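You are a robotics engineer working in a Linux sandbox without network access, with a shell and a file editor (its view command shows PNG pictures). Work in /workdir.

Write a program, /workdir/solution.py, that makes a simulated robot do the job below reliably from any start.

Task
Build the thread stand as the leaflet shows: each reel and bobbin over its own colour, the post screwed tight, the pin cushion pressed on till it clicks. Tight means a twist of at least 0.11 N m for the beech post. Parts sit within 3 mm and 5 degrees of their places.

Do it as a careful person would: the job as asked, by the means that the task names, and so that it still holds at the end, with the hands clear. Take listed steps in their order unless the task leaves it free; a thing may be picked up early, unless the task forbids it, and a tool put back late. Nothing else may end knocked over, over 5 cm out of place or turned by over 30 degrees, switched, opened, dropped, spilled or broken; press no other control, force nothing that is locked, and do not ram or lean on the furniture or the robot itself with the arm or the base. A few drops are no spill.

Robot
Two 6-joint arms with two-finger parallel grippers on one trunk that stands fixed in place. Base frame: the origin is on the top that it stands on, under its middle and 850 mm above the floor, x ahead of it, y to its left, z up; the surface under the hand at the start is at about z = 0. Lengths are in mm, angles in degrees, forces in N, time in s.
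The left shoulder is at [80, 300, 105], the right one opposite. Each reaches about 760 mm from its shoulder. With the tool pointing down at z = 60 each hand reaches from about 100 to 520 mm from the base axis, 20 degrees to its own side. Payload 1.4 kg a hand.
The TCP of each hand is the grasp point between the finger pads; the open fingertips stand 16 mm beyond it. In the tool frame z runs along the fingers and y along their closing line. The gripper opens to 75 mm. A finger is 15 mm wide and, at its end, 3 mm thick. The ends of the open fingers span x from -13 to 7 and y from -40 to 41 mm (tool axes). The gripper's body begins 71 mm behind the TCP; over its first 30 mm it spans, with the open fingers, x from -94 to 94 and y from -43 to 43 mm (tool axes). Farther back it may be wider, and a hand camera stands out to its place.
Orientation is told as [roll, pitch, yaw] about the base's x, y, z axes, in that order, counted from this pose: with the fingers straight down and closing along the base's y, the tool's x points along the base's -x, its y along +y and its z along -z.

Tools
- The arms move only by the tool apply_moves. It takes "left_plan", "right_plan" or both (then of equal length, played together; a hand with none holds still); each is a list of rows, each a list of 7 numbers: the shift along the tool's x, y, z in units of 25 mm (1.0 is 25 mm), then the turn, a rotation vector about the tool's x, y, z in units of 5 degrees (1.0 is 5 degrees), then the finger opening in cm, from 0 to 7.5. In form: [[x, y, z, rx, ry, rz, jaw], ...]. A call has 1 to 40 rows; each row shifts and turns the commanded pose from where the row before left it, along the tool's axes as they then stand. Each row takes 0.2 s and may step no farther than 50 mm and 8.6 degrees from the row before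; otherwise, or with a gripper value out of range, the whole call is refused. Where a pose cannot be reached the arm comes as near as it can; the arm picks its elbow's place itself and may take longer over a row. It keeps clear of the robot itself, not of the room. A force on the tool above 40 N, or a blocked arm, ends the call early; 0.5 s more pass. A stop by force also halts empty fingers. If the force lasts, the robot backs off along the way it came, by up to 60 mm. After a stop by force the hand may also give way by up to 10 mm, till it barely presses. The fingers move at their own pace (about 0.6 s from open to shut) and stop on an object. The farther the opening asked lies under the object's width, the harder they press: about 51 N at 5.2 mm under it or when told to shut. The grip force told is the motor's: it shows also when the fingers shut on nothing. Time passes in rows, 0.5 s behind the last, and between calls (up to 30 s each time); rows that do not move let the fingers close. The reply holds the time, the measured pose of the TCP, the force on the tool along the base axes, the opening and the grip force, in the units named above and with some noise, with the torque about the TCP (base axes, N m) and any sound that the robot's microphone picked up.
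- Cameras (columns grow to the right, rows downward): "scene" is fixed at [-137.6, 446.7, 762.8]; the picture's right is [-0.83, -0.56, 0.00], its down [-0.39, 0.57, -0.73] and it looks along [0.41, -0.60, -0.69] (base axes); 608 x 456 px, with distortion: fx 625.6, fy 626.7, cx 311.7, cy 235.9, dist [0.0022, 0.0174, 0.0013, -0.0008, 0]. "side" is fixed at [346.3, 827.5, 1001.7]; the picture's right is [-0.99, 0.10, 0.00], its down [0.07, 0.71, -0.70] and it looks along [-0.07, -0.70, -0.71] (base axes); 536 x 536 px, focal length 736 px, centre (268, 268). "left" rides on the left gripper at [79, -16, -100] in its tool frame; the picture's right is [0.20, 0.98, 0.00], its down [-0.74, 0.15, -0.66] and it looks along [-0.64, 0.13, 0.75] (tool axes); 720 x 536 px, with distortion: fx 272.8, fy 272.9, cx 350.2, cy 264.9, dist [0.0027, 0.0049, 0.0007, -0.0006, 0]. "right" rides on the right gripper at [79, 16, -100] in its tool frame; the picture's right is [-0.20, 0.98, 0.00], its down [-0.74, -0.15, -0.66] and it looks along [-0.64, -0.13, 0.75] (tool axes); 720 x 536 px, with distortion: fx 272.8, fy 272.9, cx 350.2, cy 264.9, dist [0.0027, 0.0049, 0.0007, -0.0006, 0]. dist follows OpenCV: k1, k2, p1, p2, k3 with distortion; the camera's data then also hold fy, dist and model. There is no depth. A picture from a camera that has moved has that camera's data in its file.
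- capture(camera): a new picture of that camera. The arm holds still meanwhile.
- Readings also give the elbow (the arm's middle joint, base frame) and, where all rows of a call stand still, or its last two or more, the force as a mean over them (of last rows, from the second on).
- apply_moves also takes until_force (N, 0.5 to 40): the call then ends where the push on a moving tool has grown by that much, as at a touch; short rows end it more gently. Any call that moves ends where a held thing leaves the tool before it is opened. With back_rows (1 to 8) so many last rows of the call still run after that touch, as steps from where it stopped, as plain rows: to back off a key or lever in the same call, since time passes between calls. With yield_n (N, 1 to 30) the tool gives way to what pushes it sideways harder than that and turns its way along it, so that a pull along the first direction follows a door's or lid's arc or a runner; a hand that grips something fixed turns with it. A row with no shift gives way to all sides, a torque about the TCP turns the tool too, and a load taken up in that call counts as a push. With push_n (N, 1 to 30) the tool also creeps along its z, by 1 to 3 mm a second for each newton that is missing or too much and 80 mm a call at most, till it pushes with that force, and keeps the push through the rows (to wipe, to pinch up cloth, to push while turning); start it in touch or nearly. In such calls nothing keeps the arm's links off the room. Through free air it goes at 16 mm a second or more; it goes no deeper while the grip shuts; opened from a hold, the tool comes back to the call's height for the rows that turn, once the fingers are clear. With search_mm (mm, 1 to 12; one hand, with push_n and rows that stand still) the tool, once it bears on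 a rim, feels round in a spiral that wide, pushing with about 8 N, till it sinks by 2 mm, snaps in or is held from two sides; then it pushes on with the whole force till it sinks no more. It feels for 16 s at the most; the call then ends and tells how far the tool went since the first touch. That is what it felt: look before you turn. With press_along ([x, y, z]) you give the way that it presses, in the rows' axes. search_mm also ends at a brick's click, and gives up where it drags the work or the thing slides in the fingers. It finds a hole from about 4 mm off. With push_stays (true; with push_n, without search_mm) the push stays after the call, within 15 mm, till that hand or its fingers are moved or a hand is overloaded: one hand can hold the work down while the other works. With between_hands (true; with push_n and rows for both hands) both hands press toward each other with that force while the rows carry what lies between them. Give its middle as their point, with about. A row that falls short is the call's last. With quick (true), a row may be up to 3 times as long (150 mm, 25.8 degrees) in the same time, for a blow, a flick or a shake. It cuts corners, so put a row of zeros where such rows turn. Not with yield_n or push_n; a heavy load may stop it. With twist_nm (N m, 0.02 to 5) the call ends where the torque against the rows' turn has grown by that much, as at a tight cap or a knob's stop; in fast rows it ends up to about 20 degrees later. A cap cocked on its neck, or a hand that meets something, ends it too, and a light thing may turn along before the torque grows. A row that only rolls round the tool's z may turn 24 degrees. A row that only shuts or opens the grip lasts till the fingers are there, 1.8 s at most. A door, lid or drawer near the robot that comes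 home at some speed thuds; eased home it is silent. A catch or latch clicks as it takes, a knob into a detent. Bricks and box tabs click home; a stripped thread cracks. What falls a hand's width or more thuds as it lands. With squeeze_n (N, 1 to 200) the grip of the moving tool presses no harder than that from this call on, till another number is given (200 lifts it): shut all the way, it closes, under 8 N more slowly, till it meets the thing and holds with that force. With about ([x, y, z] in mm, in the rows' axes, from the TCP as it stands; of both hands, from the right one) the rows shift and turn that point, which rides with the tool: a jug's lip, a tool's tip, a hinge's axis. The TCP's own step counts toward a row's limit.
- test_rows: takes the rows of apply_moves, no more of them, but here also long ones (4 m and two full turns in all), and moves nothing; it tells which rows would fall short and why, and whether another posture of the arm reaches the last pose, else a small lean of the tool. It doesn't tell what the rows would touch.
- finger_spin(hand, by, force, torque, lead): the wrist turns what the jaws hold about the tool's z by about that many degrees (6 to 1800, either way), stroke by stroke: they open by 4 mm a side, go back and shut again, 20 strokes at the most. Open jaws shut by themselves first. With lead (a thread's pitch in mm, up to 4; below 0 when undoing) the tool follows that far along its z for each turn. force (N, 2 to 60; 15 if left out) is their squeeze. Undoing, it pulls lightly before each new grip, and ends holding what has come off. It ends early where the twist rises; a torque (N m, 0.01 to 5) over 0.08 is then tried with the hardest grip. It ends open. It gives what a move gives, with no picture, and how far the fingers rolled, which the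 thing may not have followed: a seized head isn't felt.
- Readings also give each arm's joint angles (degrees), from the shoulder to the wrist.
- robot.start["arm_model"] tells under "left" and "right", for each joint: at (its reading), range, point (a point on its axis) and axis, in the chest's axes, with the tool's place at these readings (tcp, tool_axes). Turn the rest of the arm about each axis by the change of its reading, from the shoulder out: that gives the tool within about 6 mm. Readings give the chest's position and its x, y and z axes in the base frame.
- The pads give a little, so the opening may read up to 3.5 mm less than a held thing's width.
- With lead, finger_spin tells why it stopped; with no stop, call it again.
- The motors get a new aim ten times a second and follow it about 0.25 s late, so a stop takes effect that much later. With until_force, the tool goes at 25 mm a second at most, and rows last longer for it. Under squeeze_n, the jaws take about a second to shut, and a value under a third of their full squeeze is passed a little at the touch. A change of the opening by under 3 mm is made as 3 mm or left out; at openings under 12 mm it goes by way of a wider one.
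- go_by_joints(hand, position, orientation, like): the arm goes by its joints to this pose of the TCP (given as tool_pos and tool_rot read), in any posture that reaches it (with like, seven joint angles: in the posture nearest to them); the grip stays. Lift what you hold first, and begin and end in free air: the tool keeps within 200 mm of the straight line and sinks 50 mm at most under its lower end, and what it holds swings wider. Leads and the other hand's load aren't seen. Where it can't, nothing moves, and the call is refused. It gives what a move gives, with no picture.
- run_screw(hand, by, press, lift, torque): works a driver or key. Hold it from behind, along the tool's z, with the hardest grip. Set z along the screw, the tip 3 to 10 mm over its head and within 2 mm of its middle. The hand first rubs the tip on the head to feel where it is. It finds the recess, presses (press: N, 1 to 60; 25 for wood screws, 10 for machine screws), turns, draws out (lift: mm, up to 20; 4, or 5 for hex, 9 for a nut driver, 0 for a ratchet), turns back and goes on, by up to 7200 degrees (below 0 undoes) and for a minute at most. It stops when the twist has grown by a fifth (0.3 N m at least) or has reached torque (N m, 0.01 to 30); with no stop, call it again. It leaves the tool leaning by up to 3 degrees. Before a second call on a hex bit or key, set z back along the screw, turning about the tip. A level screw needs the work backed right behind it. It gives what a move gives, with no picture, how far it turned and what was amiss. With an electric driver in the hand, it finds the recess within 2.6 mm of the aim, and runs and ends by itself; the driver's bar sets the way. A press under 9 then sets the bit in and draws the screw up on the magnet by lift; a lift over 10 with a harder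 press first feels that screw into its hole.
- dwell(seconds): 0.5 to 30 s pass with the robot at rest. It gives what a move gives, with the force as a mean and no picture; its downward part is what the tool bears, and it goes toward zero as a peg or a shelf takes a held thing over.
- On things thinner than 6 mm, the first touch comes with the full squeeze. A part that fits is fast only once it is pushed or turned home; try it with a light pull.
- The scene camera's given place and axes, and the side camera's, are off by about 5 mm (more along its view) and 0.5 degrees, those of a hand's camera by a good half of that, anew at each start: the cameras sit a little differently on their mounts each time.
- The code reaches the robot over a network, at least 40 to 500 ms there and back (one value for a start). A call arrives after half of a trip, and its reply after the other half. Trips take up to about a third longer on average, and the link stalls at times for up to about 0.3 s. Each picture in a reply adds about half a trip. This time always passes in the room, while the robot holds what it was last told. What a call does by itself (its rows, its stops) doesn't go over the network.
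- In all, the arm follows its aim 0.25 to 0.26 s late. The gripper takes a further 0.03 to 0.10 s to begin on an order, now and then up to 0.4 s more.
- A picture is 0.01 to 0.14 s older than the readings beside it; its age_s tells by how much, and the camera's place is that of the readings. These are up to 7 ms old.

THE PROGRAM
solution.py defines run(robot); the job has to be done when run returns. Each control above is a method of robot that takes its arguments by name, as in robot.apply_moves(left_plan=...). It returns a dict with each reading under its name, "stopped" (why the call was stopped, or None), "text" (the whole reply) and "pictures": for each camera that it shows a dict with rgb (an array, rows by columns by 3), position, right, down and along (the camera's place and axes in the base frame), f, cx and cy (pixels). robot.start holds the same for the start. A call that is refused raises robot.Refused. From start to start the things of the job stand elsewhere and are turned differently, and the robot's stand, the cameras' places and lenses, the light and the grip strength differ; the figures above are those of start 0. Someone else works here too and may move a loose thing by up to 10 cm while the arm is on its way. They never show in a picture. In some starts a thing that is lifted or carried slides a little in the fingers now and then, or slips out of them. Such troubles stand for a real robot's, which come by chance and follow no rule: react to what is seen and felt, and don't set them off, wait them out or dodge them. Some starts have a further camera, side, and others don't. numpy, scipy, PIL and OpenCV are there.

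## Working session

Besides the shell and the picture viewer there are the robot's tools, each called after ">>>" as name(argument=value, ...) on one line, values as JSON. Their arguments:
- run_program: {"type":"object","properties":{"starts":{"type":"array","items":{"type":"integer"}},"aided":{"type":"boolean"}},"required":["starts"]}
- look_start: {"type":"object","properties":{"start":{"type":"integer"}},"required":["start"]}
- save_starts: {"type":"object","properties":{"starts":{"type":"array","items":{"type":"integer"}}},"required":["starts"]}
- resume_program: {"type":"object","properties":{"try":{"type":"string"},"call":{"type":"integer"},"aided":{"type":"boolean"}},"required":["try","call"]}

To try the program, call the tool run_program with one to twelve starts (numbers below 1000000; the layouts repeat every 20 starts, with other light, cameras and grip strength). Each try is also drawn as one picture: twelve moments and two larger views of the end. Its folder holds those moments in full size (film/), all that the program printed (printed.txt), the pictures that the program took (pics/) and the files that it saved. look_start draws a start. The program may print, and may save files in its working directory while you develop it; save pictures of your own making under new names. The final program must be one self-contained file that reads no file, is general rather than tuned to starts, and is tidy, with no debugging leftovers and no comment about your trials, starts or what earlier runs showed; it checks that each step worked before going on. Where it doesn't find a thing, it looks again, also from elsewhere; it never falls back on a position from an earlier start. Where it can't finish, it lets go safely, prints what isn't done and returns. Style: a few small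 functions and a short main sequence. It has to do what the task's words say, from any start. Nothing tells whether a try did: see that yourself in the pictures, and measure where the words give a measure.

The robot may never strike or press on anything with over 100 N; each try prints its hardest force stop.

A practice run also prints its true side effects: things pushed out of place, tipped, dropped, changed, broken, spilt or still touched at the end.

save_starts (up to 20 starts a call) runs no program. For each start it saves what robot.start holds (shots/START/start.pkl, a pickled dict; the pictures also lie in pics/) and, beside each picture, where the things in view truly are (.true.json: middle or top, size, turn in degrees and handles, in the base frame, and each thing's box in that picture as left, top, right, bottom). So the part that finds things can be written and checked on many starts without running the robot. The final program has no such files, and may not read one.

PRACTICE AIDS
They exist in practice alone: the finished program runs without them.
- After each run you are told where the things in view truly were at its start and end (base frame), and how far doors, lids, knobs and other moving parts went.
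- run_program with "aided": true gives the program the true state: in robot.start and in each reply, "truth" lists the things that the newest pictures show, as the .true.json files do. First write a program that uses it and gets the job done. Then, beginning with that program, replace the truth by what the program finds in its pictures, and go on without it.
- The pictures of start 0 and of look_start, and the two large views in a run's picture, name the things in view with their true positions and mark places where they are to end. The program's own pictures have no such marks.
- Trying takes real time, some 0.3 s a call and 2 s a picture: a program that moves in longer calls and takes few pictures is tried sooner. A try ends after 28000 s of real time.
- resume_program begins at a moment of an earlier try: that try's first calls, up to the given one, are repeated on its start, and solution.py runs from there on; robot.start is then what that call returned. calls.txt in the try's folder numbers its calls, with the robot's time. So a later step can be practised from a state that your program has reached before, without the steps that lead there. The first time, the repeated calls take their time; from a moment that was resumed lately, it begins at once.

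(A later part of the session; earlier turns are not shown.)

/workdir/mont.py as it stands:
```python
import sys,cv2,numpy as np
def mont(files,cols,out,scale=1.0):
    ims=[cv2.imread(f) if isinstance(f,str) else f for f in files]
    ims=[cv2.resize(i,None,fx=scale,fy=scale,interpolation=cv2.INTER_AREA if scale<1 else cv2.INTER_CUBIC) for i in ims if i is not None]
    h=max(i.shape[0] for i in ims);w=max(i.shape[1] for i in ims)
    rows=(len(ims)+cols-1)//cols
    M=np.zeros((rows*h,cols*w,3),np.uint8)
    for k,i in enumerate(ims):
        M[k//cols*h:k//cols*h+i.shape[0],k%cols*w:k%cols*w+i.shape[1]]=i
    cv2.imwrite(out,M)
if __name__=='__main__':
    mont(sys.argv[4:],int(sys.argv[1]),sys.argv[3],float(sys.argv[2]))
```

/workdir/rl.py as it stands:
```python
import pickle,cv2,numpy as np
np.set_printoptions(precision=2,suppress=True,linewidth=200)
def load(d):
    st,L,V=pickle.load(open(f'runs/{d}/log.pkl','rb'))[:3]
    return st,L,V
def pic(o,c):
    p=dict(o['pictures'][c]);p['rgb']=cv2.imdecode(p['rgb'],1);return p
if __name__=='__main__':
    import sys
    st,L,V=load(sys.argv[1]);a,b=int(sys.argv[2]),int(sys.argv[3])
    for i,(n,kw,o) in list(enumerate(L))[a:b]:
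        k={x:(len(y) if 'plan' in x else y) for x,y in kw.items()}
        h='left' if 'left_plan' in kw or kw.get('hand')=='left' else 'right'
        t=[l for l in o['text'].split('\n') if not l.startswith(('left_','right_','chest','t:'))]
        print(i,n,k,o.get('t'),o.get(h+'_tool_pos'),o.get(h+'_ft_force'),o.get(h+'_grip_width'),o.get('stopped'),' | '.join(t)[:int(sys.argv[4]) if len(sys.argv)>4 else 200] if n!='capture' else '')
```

```bash
cd /workdir; cut -c1-220 runs/029_start12/dev.txt | head -150
```

```text
53 errors [[2.4, -0.5, -0.4, 1.4, 3.0, -1.2], [-1.1, -0.8, -0.5, 5.4, -0.5, 4.6]] 14
53 == wood post left (12, 0, 0) [247. 209.   4.]
108  lined [ 0.7 -0.8 11.8] lean 1.6 err (array([-0.5, -0.8,  0.1]), 1)
109  lowered [-1.4  2.3 -8.2] [-1.6, 3.6, 2.9]
110    see wood post 0.8 108 0.7998673403879013 [6, 2, 8, 2, 6, 0.01] [ 0.9  0.1 -0.3 -0.1 -0.3]
120  spin (360.0, False)
126  spin (360.0, False)
132  spin (360.0, False)
138  spin (360.0, False)
144  spin (29.0, True)
150  spin (5.0, True)
152  confirmed [-0.1 -0.4  0.1 -0.5  0.2] 0.86
152 == brass spindle over the green ring right (17, -12, 0) [328.  99.   8.]
167    see brass spindle 0.9 65 0.9046742248674235 [6, 2, 8, 2, 6, 0.01] [ 0.8 -0.1  0.2 -0.3 -2.6]
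180  lined [0.9 1.1 4.9] lean 1.1 err (array([ 0.1, -0. ,  0.3]), 1)
181  lowered [ -0.6  -0.3 -10. ] [-0.8, -1.3, 0.3]
185  lowered [ -0.1   0.  -17.4] [-1.7, -0.6, 4.9]
188  confirmed [-0.4 -0.   0.6  0.2 -0.1] 0.88
188 == brass spindle over the yellow ring left (12, 0, 0) [326. 144.   8.]
202    see brass spindle 0.87 61 0.8687021753213982 [6, 2, 8, 2, 6, 0.01] [-0.9 -0.1  0.2 -0.3  1.8]
204    see brass spindle 0.93 65 0.9326337253579906 [6, 2, 8, 2, 6, 0.01] [ 1.5  0.2 -0.4  0.5 -3.3]
220  lined [ 0.6 -1.4  7.6] lean 1.3 err (array([-2.7, -0.8, -1.7]), 0)
221  lowered [-1.2  0.8 -8.6] [-0.9, 2.0, -0.2]
225  lowered [ -1.    0.8 -17.2] [-1.7, 2.3, 3.3]
228  confirmed [ 0.  -0.5 -0.2 -1.1 -1. ] 0.81
228 == brass spindle over the blue ring left (12, 0, 12) [325. 189.   8.]
239    see brass spindle 0.42 67 0.41869040108020106 [4, 2, 4, 2, 1, 0.01] [-2.8 -0.5 -2.7 -0.1 -0. ]
239    see brass spindle 0.5 67 0.4988389897719789 [6, 2, 8, 2, 6, 0.01] [-0.7  0.  -0.6 -0.3  2.6]
242    see brass spindle 0.47 68 0.46564267674738147 [4, 2, 4, 2, 1, 0.01] [-1.  -0.2 -1.3 -0.1 -0. ]
340    see brass spindle 0.49 70 0.4882047751637734 [0.1, 0.5, 3, 0.3, 0.05, 0.01] [-0.   0.1 -0.4  0.  -0. ]
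340    see brass spindle 0.59 66 0.5939882053472921 [6, 2, 8, 2, 6, 0.01] [-1.2 -0.  -0.7 -0.4  4.2]
372  lined [-2.2  3.3  4.2] lean 8.9 err (array([-7.3, -2.4,  9.1]), 7)
373  lowered [-3.1  3.7 -1.8] [-2.0, 3.9, 2.5]
374    see brass spindle 0.48 60 0.4829075440199546 [0.1, 0.5, 3, 0.3, 0.05, 0.01] [ 0. -0. -0. -0. -0.]
375  lowered [-2.6  3.3  2.2] [1.4, -4.0, -0.8]
503  lined [-1.7  2.7  6.3] lean 8.4 err (array([-8.1, -2.1,  8.5]), 7)
504  lowered [-2.8  3.3 -2.6] [-2.3, 3.5, 2.4]
506  lowered [-2.3  3.   2. ] [2.0, -4.0, -2.3]
570    see brass spindle 0.67 68 0.6652202945679528 [6, 2, 8, 2, 6, 0.01] [-1.2 -0.1 -0.3 -0.4  3.3]
634  lined [-2.4  3.3  3.9] lean 10.6 err (array([-6.1, -2.2,  9.5]), 8)
635  lowered [-3.3  4.1 -1.5] [-2.6, 4.3, 1.0]
637  lowered [-2.1  2.3  7.9] [1.7, -3.7, -0.2]
669    see brass spindle 0.5 69 0.4995492068025395 [0.1, 0.5, 3, 0.3, 0.05, 0.01] [-0.   0.  -0.7 -0.  -0. ]
669    see brass spindle 0.62 70 0.6219747246699173 [6, 2, 8, 2, 6, 0.01] [-1.3 -0.1  0.1 -0.3  3. ]
733    see brass spindle 0.52 70 0.5228496196867706 [0.1, 0.5, 3, 0.3, 0.05, 0.01] [-0.   0.1 -0.6  0.   0. ]
733    see brass spindle 0.6 68 0.597544553606946 [6, 2, 8, 2, 6, 0.01] [-1.2 -0.1  0.2 -0.3  2.7]
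765  lined [-2.6  4.   4.8] lean 16.3 err (array([-4.1, -2.6,  9.6]), 11)
766  lowered [-3.6  4.3  0.9] [-1.9, 3.7, 3.9]
767    see brass spindle 0.53 60 0.5341136837122487 [0.1, 0.5, 3, 0.3, 0.05, 0.01] [-0.   0.1  0.4 -0.  -0. ]
768  lowered [-1.7  2.9  2.3] [1.6, -1.8, -1.3]
896  lined [-1.8  1.5  0.9] lean 11.8 err (array([ 1.7, -1.3,  6.8]), 6)
897  lowered [-3.   2.1 -8.8] [-1.4, 2.9, -0.1]
901  lowered [  0.6  -2.  -10.3] [-0.5, 3.4, 5.0]
915  pressed None [-1.  -3.6 -9.9] [0.4, -1.5, 4.3] [(103.3, 2.3), (101.8, 5.0), (101.2, 3.7), (100.5, 9.8), (99.3, 14.4), (99.2, 16.1), (98.0, 20.1), (97.9, 21.1), (93.4, 24.1), (91.0, 25.5), (93.4, 24.3), (90.0, 29.3),
918  confirmed [ 0.2  0.  -1.  -0.4 -0.4] 0.87
918 == brass spindle over the red ring left (22, 0, 0) [324. 234.   8.]
943    see brass spindle 0.92 64 0.9224811214661481 [6, 2, 8, 2, 6, 0.01] [ 2.5  0.3 -1.6  0.3 -2. ]
946  lined [ 0.8 -1.1  6.5] lean 3.3 err (array([-0. ,  1.9, -0.4]), 1)
947  lowered [-0.2 -0.7 -9. ] [0.7, 0.2, 0.5]
951  lowered [ -0.4  -1.  -18.7] [-1.3, 0.3, 1.2]
954  confirmed [ 0.2 -0.5  0.6 -0.4 -0.5] 0.82
954 == green reel over the green ring right (22, 60, 24) [ 327. -250.    4.]
978  lined [ 0.8 -0.3  5.7] lean 1.6 err (array([2.4, 0.5, 0.8]), 1)
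979  lowered [  0.6  -0.9 -11.8] [-2.5, -0.3, -0.9]
983  lowered [ -0.4  -0.2 -62.5] [-2.8, -1.7, 4.4]
986    see green reel 0.55 195 0.5490517613446071 [2, 2, 3, 2, 2, 0.01] [-0.  -0.6  0.6 -0.2 -0.6]
986  confirmed [-0.  -0.6  0.6 -0.2 -0.6] 0.55
986 == yellow reel over the yellow ring right (12, -36, 36) [ 329. -351.    4.]
1009  lined [0.8 0.1 5. ] lean 0.9 err (array([ 0.4, -2. ,  0.3]), 1)
1010  lowered [ 0.5 -0.3 -8.3] [-1.0, -2.0, -0.2]
1014  lowered [ -0.7  -1.1 -62.7] [-0.7, 0.0, 3.8]
1017  confirmed [-0.2 -0.3 -0.1  0.2 -0.3] 0.73
1017 == blue reel over the blue ring right (22, 0, 0) [ 326. -199.    4.]
1020    see blue reel 0.54 208 0.5355653898385135 [5, 5, 2, 0.7, 0.7, 0.01] [-0.   0.4 -0.4  0.  -0.4]
1039  lined [-0.9 -0.2  8.2] lean 1.5 err (array([ 1.3,  1.8, -0.4]), 1)
1040  lowered [ -1.5  -0.8 -10.6] [-1.1, -1.0, 0.3]
1044  lowered [ -0.8  -0.4 -62.8] [-1.5, -1.9, 3.6]
1047  confirmed [-0.5 -0.3  0.3  0.1 -0.4] 0.6
1047 == red reel over the red ring right (22, 0, -24) [ 329. -299.    4.]
1072  lined [-0.1  0.1  7.3] lean 2.0 err (array([-1.1,  0.3, -0.8]), 2)
1073  lowered [ -0.7  -0.5 -10.8] [-1.5, -1.8, -0.9]
1077  lowered [ -0.8  -0.9 -62.5] [-1.9, -3.4, 3.9]
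1080  confirmed [ 0.9 -0.6 -0.  -0.  -0.3] 0.65
1080 == green bobbin over the green ring right (12, 0, 0) [ 258. -302.    4.]
1102    see green bobbin 0.52 74 0.5176508369198474 [0.1, 0.5, 3, 0.3, 0.05, 0.01] [ 0.  0. -0.  0.  0.]
1102  lined [-0.5 -0.1  4.4] lean 0.9 err (array([ 2.3, -0.8,  0.7]), 1)
1103  lowered [-0.5 -0.1 -4.2] [-2.6, -1.0, 4.3]
1113  pressed None [ -0.3  -0.1 -20.1] [0.7, -0.2, 4.4] [(123.6, 0.3), (123.1, 0.8), (123.2, 1.0), (123.2, 0.3), (114.4, 4.3), (113.1, 7.2), (110.3, 7.7), (109.1, 6.9), (108.9, 7.8), (101.6, 8.0), (97.3, 12.0), (97.2, 14
1114    see green bobbin 0.76 61 0.7567232408484473 [6, 2, 8, 2, 6, 0.01] [-1.2  0.2  0.8 -0.2  2.9]
1117  confirmed [-0.  -0.1  0.4 -0.3 -0.1] 0.73
1117 == yellow bobbin over the yellow ring right (12, 0, 0) [ 256. -199.    4.]
1133    see yellow bobbin 0.86 69 0.8640118410621863 [6, 2, 8, 2, 6, 0.01] [-0.3  0.1 -0.1  0.2  2.2]
1137  lined [-1.1  0.1  5.7] lean 0.7 err (array([-0.9, -1.7,  0.2]), 3)
1138  lowered [-1.   0.2 -4.2] [-2.6, -3.0, 2.5]
1151  pressed None [ -1.5  -0.1 -20.2] [-1.0, -0.7, 1.4] [(125.5, -0.7), (115.5, 2.5), (115.9, 6.7), (113.4, 10.4), (111.6, 9.6), (110.4, 9.6), (108.4, 10.4), (105.0, 9.8), (99.8, 9.5), (98.1, 12.8), (98.1, 12.7), (97.5,
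1152    see foot 0.52 679 0.5218750613084525 [3, 3, 2, 1, 1, 1] [-0.8  0.8 -0.5  0.   0. ]
1155  confirmed [0.1 0.1 0.3 0.4 0. ] 0.8
1155 == blue bobbin over the blue ring right (12, 0, 0) [ 260. -353.    4.]
1173  lined [ 0.2 -0.7  7.1] lean 1.4 err (array([ 0.7,  2.2, -0.9]), 3)
1174  lowered [ 0.9  0.  -4.1] [-2.4, -1.9, 4.7]
1185  pressed None [  0.3   0.5 -20.1] [0.7, 0.0, 3.4] [(137.4, -0.2), (127.1, 1.0), (126.7, -0.6), (115.3, 4.7), (114.5, 6.5), (113.5, 8.6), (112.5, 8.7), (112.1, 8.0), (105.7, 7.6), (100.9, 8.1), (98.7, 12.7), (98.5, 1
1186    see blue bobbin 0.77 59 0.7662753200126905 [6, 2, 8, 2, 6, 0.01] [-1.1  0.1  0.7 -0.1  3.4]
1189  confirmed [ 0.3 -0.   1.3 -0.1 -0.1] 0.74
1189 == red bobbin over the red ring right (12, 0, 0) [ 258. -250.    4.]
1200    see red bobbin 0.83 72 0.8337648294038242 [6, 2, 8, 2, 6, 0.01] [-0.9  0.1  0.6  0.1  2.7]
1210  lined [ 0.6 -0.8  5.6] lean 1.2 err (array([-1.9, -0.6, -1.1]), 4)
1211  lowered [ 0.8 -0.5 -3.3] [-2.7, -2.8, 3.5]
1221  pressed None [ -0.4  -0.  -19.9] [-1.4, -0.2, 1.6] [(124.2, 0.4), (124.3, 0.3), (124.2, -0.7), (124.2, 0.5), (115.2, 3.5), (115.1, 6.8), (110.8, 9.2), (106.4, 9.1), (102.2, 10.0), (98.2, 12.1), (97.9, 15.9), (96.9,
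1222    see red bobbin 0.81 62 0.805919312603258 [6, 2, 8, 2, 6, 0.01] [-1.7  0.2  1.3 -0.1  3.2]
1225  confirmed [ 0.1 -0.1  0.2  0.5 -0.5] 0.7
1225 == purple cushion left (12, 0, 0) [250. 125.   4.]
1272  lined [-1.2  1.8 13.4] lean 1.9 err (array([ 1.5, -0.8, -0.6]), 2)
1273  lowered [ -0.1  -0.2 -10.3] [-1.0, 1.7, -0.6]
1281  pressed None [  0.6  -0.3 -12.7] [0.2, 0.4, 1.0] [(177.3, -0.9), (177.3, -2.7), (178.5, 0.8), (177.4, 0.1), (177.3, -2.3), (177.3, 0.4), (152.4, -0.6), (151.9, 6.5), (150.6, 8.2), (150.4, 6.1), (149.7, 13.3), (149.
1284  confirmed [ 0.8  0.4 -1.3 -0.3  0.9] 0.78
```

```bash
cd /workdir; for s in 1 2 3 24 5 6 7 8 9 10 11 12; do echo "--- $s"; cat runs/029_start$s/printed.txt | cut -c1-250; done
```

```text
--- 1
green bobbin over the green ring: the green bobbin is not where it was
The thread stand is built.
VERDICT 16 off: [] calls 631 heard [(620, 'snap')]
--- 2
green reel over the green ring: the green reel is not where it was
The thread stand is built.
VERDICT 16 off: [] calls 668 heard [(657, 'snap')]
--- 3
The thread stand is built.
VERDICT 16 off: [] calls 645 heard [(634, 'snap')]
--- 24
purple cushion: the purple cushion is not where it was
The thread stand is built.
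VERDICT 16 off: [] calls 587 heard [(576, 'snap')]
--- 5
The thread stand is built.
VERDICT 16 off: [] calls 644 heard [(633, 'snap')]
--- 6
green bobbin over the green ring: the right arm was stopped: stopped in row 2 (right hand): the force on the tool passed its limit at 102 N (the readings are from after the stop); the commanded pose is now the measured one
red bobbin over the red ring: it does not sit on its seat
red bobbin over the red ring: the red bobbin is not where it was
red bobbin over the red ring: the red bobbin is not where it was
red bobbin over the red ring: it is not to be seen
red bobbin over the red ring: the red bobbin is not where it was
Not done: red bobbin over the red ring, purple cushion
VERDICT 16 off: [('brass spindle', [251.0, 46.0, 14.0], 90), ('red cotton reel', [246.0, 44.0, 14.0], 90), ('red machine bobbin', [217.0, 30.0, 13.0], 93), ('purple pin cushion', [268.0, 125.0, 22.0], 0)] calls 762 heard []
--- 7
The thread stand is built.
VERDICT 16 off: [] calls 640 heard [(629, 'snap')]
--- 8
The thread stand is built.
VERDICT 16 off: [] calls 584 heard [(573, 'snap')]
--- 9
The thread stand is built.
VERDICT 16 off: [] calls 669 heard [(658, 'snap')]
--- 10
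green reel over the green ring: the right arm was stopped: stopped in row 4 (right hand): the held thing left the tool; the commanded pose is now the measured one
The thread stand is built.
VERDICT 16 off: [] calls 636 heard [(625, 'snap')]
--- 11
The thread stand is built.
VERDICT 16 off: [] calls 637 heard [(626, 'snap')]
--- 12
The thread stand is built.
VERDICT 16 off: [] calls 1292 heard [(1280, 'snap')]
```

```bash
cd /workdir; cat sv.py; cat tl.py; cat t14.py; python3 tl.py 029_start12 228 262 "spindle" | cut -c1-330
```

```text
from ov import *
import sys
def seen(d):
    st,arms,V=views(d);S=pickle.load(open(f'runs/{d}/log.pkl','rb'))[3];out=[]
    for i,kind,col,sunk,T0,T1,sc,spread in S:
        t=Stand(T1) if kind=='foot' else Part(kind,col,T1)
        if kind=='foot' and sunk: t.parts=[Part(*p) for p in sunk]
        if kind!='foot': t.sunk=sunk
        out.append((i,V[i],t,T0,sc,spread))
    return out
if __name__=='__main__':
    want=[int(a) for a in sys.argv[2].split(',')];foot=len(sys.argv)>3 and 'f' in sys.argv[3];draw=not(len(sys.argv)>3 and 'n' in sys.argv[3])
    ims=[]
    for i,v,t,T0,sc,sp in seen(sys.argv[1]):
        if i in want and (t.kind=='foot')==foot:
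            im=crop(v,t,size=460,pad=20,draw=draw);cv2.putText(im,f'{i} {sc:.2f}',(5,20),0,.7,(255,255,255),2);ims.append(im)
    save(ims,min(4,len(ims)))
from rl import *
import sys
st,L,V=load(sys.argv[1]);a,b=int(sys.argv[2]),int(sys.argv[3]);words=sys.argv[4].split(',')
for i,(n,kw,o) in list(enumerate(L))[a:b]:
    h='left' if 'left_plan' in kw or kw.get('hand')=='left' or kw.get('camera')=='left' else 'right'
    T=[(t['centre'],t['tilt']) for t in o.get('truth') or [] if any(w in t['name'] for w in words) and 'tray' not in t['name']]
    print(i,n[:5],len(kw.get(h+'_plan',[])),o.get(h+'_tool_pos'),o.get(h+'_tool_rot'),o.get(h+'_ft_force'),o.get(h+'_grip_width'),*[str([int(x) for x in c])+str(t) for c,t in T],o.get('heard',''),(o.get('stopped') or '')[:30])
from sv import *
import lib
class B: pass
def replay(d,kinds,show=True):
    S=seen(d);feet={i:t for i,v,t,*_ in S if t.kind=='foot'};done=set();g=None;R={};foot=None;was=False
    for i,v,t,T0,sc,sp in S:
        foot=feet.get(i,foot)
        if t.kind=='foot' or i in done: continue
        done.add(i)
        held=v.opening<HOLDS[t.kind][1]+3
        if not held or t.kind not in kinds: was=False;continue
        first=not was;was=True
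        if first: g=inv(v.gripper.pose)@T0;n=0
        n+=1
        a=B();a.held,a.grasp,a.tool,a.opening,a.look,a.felt=t,g,v.gripper.pose,v.opening,lambda:v,np.zeros(3)
        b=B();b.parts=[];b.stand=foot or Stand(pose([0,0,-500.]))
        log=[];old=lib.see
        lib.see=lambda *x:(log.append(round(old(*x),2)),log[-1])[1]
        try: lib.look_at_held(b,a,GRIPPED if n<=2 else STEADY)
        except Failed: continue
        finally: lib.see=old
        g=a.grasp
        f=[x for x in v.truth or [] if 'foot' in x['name']];c=[x for x in v.truth or [] if t.kind in x['name'] and 'tray' not in x['name']]
        if not(f and c and i in feet): continue
        mid=carry(t.pose,UP*t.height/2);ray=mid-v.pose[:3,3];ray/=norm(ray);side=np.cross(ray,UP);side/=norm(side)
        est=mid-foot.pose[:3,3];o=np.r_[f[0]['centre'][:2],27.6];x=min(c,key=lambda x:norm(x['centre']-o-est))
        e=np.array([ray,side,np.cross(side,ray)])@(est-x['centre']+o);R.setdefault(t.kind,[]).append(np.r_[e,lean_of(inv(foot.pose)@t.pose)-x['tilt'],max(log),max(log[1:])>0])
        if show: print(i,t.name,[float(x) for x in log],e.round(1),'lean',round(lean_of(inv(foot.pose)@t.pose),1),x['tilt'])
    return R
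if __name__=='__main__':
    for d in sys.argv[2:]:
        R=replay(d,sys.argv[1].split(','),len(sys.argv)==3)
        for k,r in R.items(): print(d,k,len(r),np.mean(r,0),np.std(r,0))
228 captu 0 None None None None [345, 233, 53]0 [345, 188, 53]0 [339, -2, 54]0 [341, -97, 54]0  
229 apply 4 [336.6, -19.9, 139.5] [1.6, -15.2, -54.4] [-3.6, 3.4, -2.3] 21.6 [345, 233, 53]0 [345, 188, 53]0 [339, -2, 54]0 [341, -97, 54]0  
230 apply 12 [348.0, 177.9, 125.7] [2.2, -17.0, -28.6] [1.3, -1.2, 0.1] 21.6 [345, 233, 53]0 [345, 188, 53]0 [339, -2, 54]0 [341, -97, 54]0  
231 captu 0 None None None None [345, 233, 53]0 [345, 188, 53]0 [339, -2, 54]0 [341, -97, 54]0  
232 go_by 0 [348.5, 177.6, 125.3] [2.3, -17.1, -28.6] [1.4, -0.3, -0.3] 21.6 [345, 233, 53]0 [345, 188, 53]0 [339, -2, 54]0 [341, -97, 54]0  
233 apply 5 [348.0, 176.7, 82.9] [2.1, -18.8, -28.7] [1.6, -1.2, 0.9] 21.6 [345, 233, 53]0 [345, 188, 53]0 [339, -2, 54]0 [341, -97, 54]0  
234 captu 0 None None None None [345, 233, 53]0 [345, 188, 53]0 [339, -2, 54]0 [341, -97, 54]0  
235 go_by 0 [348.2, 176.5, 82.1] [2.1, -18.8, -28.7] [0.4, 0.0, 0.9] 21.6 [345, 233, 53]0 [345, 188, 53]0 [339, -2, 54]0 [341, -97, 54]0  
236 apply 3 [347.3, 176.3, 76.3] [1.9, -17.8, -28.7] [-1.6, 1.2, -0.5] 21.6 [345, 233, 53]0 [345, 188, 53]0 [339, -2, 54]0 [341, -97, 54]0  
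237 apply 2 [347.2, 176.0, 76.2] [1.9, -17.7, -28.8] [-1.9, 0.9, 0.0] 4.5 [345, 233, 53]0 [345, 188, 53]0 [339, -2, 54]0 [341, -97, 54]0  
238 apply 4 [347.4, 177.3, 97.9] [2.0, -17.5, -28.6] [0.0, -0.8, -1.4] 4.5 [345, 233, 53]0 [344, 188, 56]0 [339, -2, 54]0 [341, -97, 54]0  
239 captu 0 None None None None [345, 233, 53]0 [344, 188, 56]0 [339, -2, 54]0 [341, -97, 54]0  
240 apply 10 [345.9, 177.6, 229.5] [1.9, -17.5, -28.6] [-2.1, 1.1, -2.3] 4.5 [345, 233, 53]0 [343, 189, 189]0 [339, -2, 54]0 [341, -97, 54]0  
241 apply 24 [236.6, -125.6, 114.8] [1.0, -20.1, -60.5] [2.6, -5.1, 1.7] 4.5 [345, 233, 53]0 [243, -99, 71]2 [339, -2, 54]0 [341, -97, 54]0  
242 captu 0 None None None None [345, 233, 53]0 [243, -99, 71]2 [339, -2, 54]0 [341, -97, 54]0  
243 go_by 0 [235.7, -125.8, 114.0] [0.9, -20.0, -60.5] [-0.2, -0.7, 0.1] 4.5 [345, 233, 53]0 [243, -99, 71]2 [339, -2, 54]0 [341, -97, 54]0  
244 apply 2 [238.5, -122.9, 103.6] [1.3, -20.3, -60.4] [0.1, -5.0, 0.8] 4.5 [345, 233, 53]0 [244, -98, 60]2 [339, -2, 54]0 [341, -97, 54]0  
245 apply 2 [238.8, -122.8, 106.0] [1.0, -20.8, -60.2] [1.0, -4.5, 0.7] 4.5 [345, 233, 53]0 [244, -98, 62]3 [339, -2, 54]0 [341, -97, 54]0  
246 apply 2 [239.3, -122.3, 105.5] [0.6, -20.8, -60.0] [-2.7, 0.5, 0.3] 4.5 [345, 233, 53]0 [244, -98, 62]3 [339, -2, 54]0 [341, -97, 54]0  
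247 apply 2 [240.2, -122.4, 106.1] [0.3, -20.9, -59.9] [-0.7, -0.3, -1.7] 4.5 [345, 233, 53]0 [244, -98, 62]3 [339, -2, 54]0 [341, -97, 54]0  
248 apply 2 [240.5, -121.9, 105.5] [-0.2, -20.8, -59.6] [-1.2, 1.1, 0.0] 4.5 [345, 233, 53]0 [245, -97, 62]3 [339, -2, 54]0 [341, -97, 54]0  
249 apply 2 [241.0, -121.8, 106.6] [-0.4, -20.9, -59.5] [-0.1, -3.8, 1.6] 4.5 [345, 233, 53]0 [245, -97, 62]3 [339, -2, 54]0 [341, -97, 54]0  
250 apply 2 [241.7, -121.4, 105.6] [-0.9, -20.8, -59.2] [-1.5, -2.2, 1.2] 4.5 [345, 233, 53]0 [245, -97, 63]3 [339, -2, 54]0 [341, -97, 54]0  
251 apply 2 [241.8, -121.5, 106.5] [-1.0, -20.9, -59.1] [-1.5, -1.4, -1.9] 4.5 [345, 233, 53]0 [245, -97, 63]3 [339, -2, 54]0 [341, -97, 54]0  
252 apply 2 [242.5, -121.0, 105.8] [-1.6, -20.7, -58.9] [-2.7, 1.4, -1.4] 4.5 [345, 233, 53]0 [245, -97, 63]3 [339, -2, 54]0 [341, -97, 54]0  
253 apply 2 [242.6, -121.0, 105.8] [-1.9, -20.7, -58.7] [-1.6, 2.2, -0.8] 4.5 [345, 233, 53]0 [246, -97, 63]3 [339, -2, 54]0 [341, -97, 54]0  
254 apply 2 [242.7, -121.0, 105.8] [-1.9, -20.7, -58.7] [-1.5, 2.3, -1.5] 4.5 [345, 233, 53]0 [246, -97, 63]3 [339, -2, 54]0 [341, -97, 54]0  
255 apply 2 [243.2, -120.7, 105.5] [-2.1, -20.7, -58.6] [-3.1, 3.2, -1.9] 4.5 [345, 233, 53]0 [246, -97, 63]4 [339, -2, 54]0 [341, -97, 54]0  
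256 apply 2 [243.6, -120.7, 106.6] [-2.3, -20.8, -58.4] [-0.4, -1.2, -0.9] 4.5 [345, 233, 53]0 [246, -97, 63]4 [339, -2, 54]0 [341, -97, 54]0  
257 apply 2 [243.6, -120.4, 105.9] [-2.5, -20.7, -58.4] [-1.9, 1.4, -0.2] 4.5 [345, 233, 53]0 [246, -97, 63]4 [339, -2, 54]0 [341, -97, 54]0  
258 apply 2 [243.9, -120.2, 105.9] [-2.6, -20.7, -58.3] [-1.8, 0.4, 0.3] 4.5 [345, 233, 53]0 [246, -97, 63]4 [339, -2, 54]0 [341, -97, 54]0  
259 apply 2 [244.2, -120.3, 106.1] [-2.9, -20.7, -58.1] [-2.0, -0.2, -0.1] 4.5 [345, 233, 53]0 [246, -97, 63]4 [339, -2, 54]0 [341, -97, 54]0  
260 apply 2 [244.5, -120.2, 106.1] [-3.0, -20.6, -58.1] [-2.1, 1.3, -0.6] 4.5 [345, 233, 53]0 [246, -97, 63]4 [339, -2, 54]0 [341, -97, 54]0  
261 apply 2 [245.4, -119.6, 106.0] [-3.4, -20.6, -57.8] [-1.7, 0.3, -0.6] 4.5 [345, 233, 53]0 [246, -97, 63]5 [339, -2, 54]0 [341, -97, 54]0  
```

```bash
cd /workdir; grep -n -B3 -A12 "FAILED" runs/029_start10/dev.txt | cut -c1-330
```

```text
35-276  lowered [ -0.2  -0.3 -18.4] [-1.9, 3.3, 0.5]
36-279  confirmed [ 0.  -0.   0.5 -0.2 -0.3] 0.81
37-279 == green reel over the green ring right (17, -60, 24) [ 337. -300.    4.]
38:290 FAILED the right arm was stopped: stopped in row 4 (right hand): the held thing left the tool; the commanded pose is now the measured one []
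39-316  looked round [ 306. -120.   28.] [('green reel', [342.0, -302.0, 4.0]), ('yellow reel', [335.0, -403.0, 4.0]), ('blue reel', [337.0, -250.0, 4.0]), ('red reel', [336.0, -352.0, 4.0]), ('green bobbin', [266.0, -351.0, 4.0]), ('yellow bobbin', [268.0, -249.0, 4.0]), ('blue bobbin', [266.0, -403.0, 4.0]), ('red bobbin', [26
40-316 == green reel over the green ring right (17, 72, 24) [ 342. -302.    4.]
41-335  lined [ 0.4 -0.5  6.2] lean 1.2 err (array([0.7, 0.3, 0.3]), 1)
42-336  lowered [ 0.1 -0.7 -9.2] [-0.5, -0.3, 0.8]
43-340  lowered [ -1.   -0.6 -62.2] [-1.8, -1.4, 4.3]
44-343    see green reel 0.51 196 0.5063820213938103 [2, 2, 3, 2, 2, 0.01] [-0.6 -0.4  0.4  0.  -0.4]
45-343  confirmed [-0.6 -0.4  0.4  0.  -0.4] 0.51
46-343 == yellow reel over the yellow ring right (12, -24, -36) [ 335. -403.    4.]
47-365  lined [0.1 0.3 5.7] lean 1.1 err (array([2.9, 0.8, 0.8]), 1)
48-366  lowered [ -0.    0.2 -10.3] [-1.1, -1.3, -0.6]
49-370  lowered [ -1.9  -1.2 -63.3] [-1.4, -0.5, 3.8]
50-373  confirmed [ 0.9 -0.9 -0.  -0.1 -0.9] 0.78
```

```bash
cd /workdir; python3 sv.py 029_start12 239,242; python3 tl.py 029_start10 279 293 "green cotton" | cut -c1-250; cat ov.py
```

```text
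279 captu 0 None None None None [335, -299, 25]0  
280 apply 4 [261.2, -53.8, 134.6] [-2.0, -18.7, -58.2] [-2.2, 3.8, -1.8] 21.6 [335, -299, 25]0  
281 apply 23 [266.1, 400.0, 196.5] [-0.9, -12.5, 29.0] [1.3, 0.6, 2.1] 21.6 [335, -299, 25]0  
282 apply 16 [332.4, -296.9, 92.0] [-1.7, -16.0, -54.8] [-0.1, -0.9, 0.3] 46.5 [335, -299, 25]0  
283 captu 0 None None None None [335, -299, 25]0  
284 go_by 0 [332.5, -297.3, 92.1] [-1.6, -16.1, -55.1] [-0.6, 0.5, 0.0] 46.5 [335, -299, 25]0  
285 apply 5 [333.8, -301.0, 47.8] [-0.4, -16.9, -55.7] [0.0, -0.2, 1.4] 46.5 [335, -299, 25]0  
286 captu 0 None None None None [335, -299, 25]0  
287 go_by 0 [334.4, -300.7, 47.8] [-0.2, -17.0, -55.8] [-0.4, 0.2, 0.5] 46.5 [335, -299, 25]0  
288 apply 4 [333.0, -299.8, 41.4] [-1.4, -16.2, -55.3] [-1.4, 0.1, 1.0] 46.5 [335, -299, 25]0  
289 apply 2 [333.1, -300.4, 40.9] [-1.6, -16.1, -55.3] [-1.0, 0.4, 1.7] 27.9 [333, -298, 25]1  
290 apply 4 [336.7, -300.1, 70.8] [-0.4, -16.6, -55.7] [-0.6, 0.0, -0.1] 0.0 [340, -301, 25]0  stopped in row 4 (right hand):
291 go_by 0 [336.3, -299.8, 70.7] [-0.5, -16.6, -55.6] [0.0, -0.3, 0.3] 0.0 [340, -301, 25]0  
292 go_by 0 [265.4, 400.0, 195.7] [-0.9, -12.3, 29.0] [-0.4, -0.9, -1.0] 21.6 [340, -301, 25]0  
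from lib import *
from rl import *
from mont import mont
class Rb: pass
Arm.relax=lambda s:None
def views(d,cal=None):
    st,L,V=load(d);rb=Rb();rb.start=st
    arms={h:Arm(rb,h) if len(st['pictures'])>1 else None for h in('right','left')}
    if cal:
        c=pickle.load(open(f'runs/{d}/cal.pkl','rb'))
        for a,(e,m) in zip(arms.values(),c): a.errors,a.mount=e,m
    out={}
    for i,h,j,w,Tg,Tc,*extra in V:
        v=Lazy(L[i][2]['pictures'][h]);v.arm,v.joints,v.opening=arms[h],j,w;v.truth=L[i][2].get('truth')
        if cal: arms[h].locate(v)
        else: v.gripper=Gripper(Tg,w);v.pose=Tc
        out[i]=v;v.extra=extra
    return st,arms,out
import functools
@functools.lru_cache(40)
def _full(v):
    p=dict(v.p);p['rgb']=cv2.imdecode(p['rgb'],1);return View(p,v.arm.gains)
class Lazy(View):
    def __init__(s,p):
        s.p=p;s.focal=np.array([p['f'],p.get('fy',p['f'])]);s.centre=np.array([p['cx'],p['cy']]);s.dist=np.array(p.get('dist',np.zeros(5)),float)
    def shows(s,px,margin=6): return ((px>margin)&(px<np.array([720,536])-1-margin)).all(-1)
    def __getattr__(s,n):
        if n.startswith('__') or n=='p': raise AttributeError(n)
        return getattr(_full(s),n)
def crop(v,thing,T=None,k=6,pad=12,draw=True,size=420,others=()):
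    old=thing.pose
    if T is not None: thing.pose=T
    o=v.outline(thing,others)
    P=v.pixels(carry(thing.pose,np.array([r[0] for r in thing.outline(v.pose[:3,3])])));thing.pose=old
    c=(P.min(0)+P.max(0))/2;half=(P.max(0)-P.min(0)).max()/2+pad;k=size/2/half
    M=np.array([[-k,0,size/2+k*c[0]],[0,-k,size/2+k*c[1]]])
    im=cv2.warpAffine(v.rgb,M,(size,size),flags=cv2.INTER_CUBIC).clip(0,255).astype(np.uint8)
    if draw:
        for p in o.pixels: cv2.circle(im,tuple((M@np.r_[p,1]).round().astype(int).tolist()),1,(0,255,255),-1)
    return im
def save(ims,cols,name='v/m1.png'):
    s=ims[0].shape;ims=list(ims)+[np.zeros(s,np.uint8)]*(-len(ims)%cols)
    cv2.imwrite(name,np.vstack([np.hstack(ims[i:i+cols]) for i in range(0,len(ims),cols)])[...,::-1])
def rect(v,T,R,H,k=6,z0=-12):
    eye=carry(inv(T),v.pose[:3,3]);b=np.radians(bearing(eye));d=norm(eye[:2])
    r,z=np.meshgrid(np.arange(-R,R,1/k),np.arange(H,z0,-1/k))
    a=b+np.sign(r)*np.arccos(np.clip(np.abs(r)/d,-1,1))
    P=np.stack([np.abs(r)*np.cos(a),np.abs(r)*np.sin(a),z],-1)
    px=v.pixels(carry(T,P)).astype('f');im=cv2.remap(v.rgb,px[...,0],px[...,1],cv2.INTER_CUBIC).clip(0,255).astype(np.uint8)
    for zz in range(-10,int(H),5):
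        y=int((H-zz)*k);im[y,::(3 if zz%10==0 else 8)]=(0,255,255)
        if zz%10==0: cv2.putText(im,str(zz),(0,y-2),0,.4,(0,0,255),1)
    for rr in range(-int(R//5)*5,int(R),5): im[::8,int((rr+R)*k)]=(0,255,255)
    return im
```

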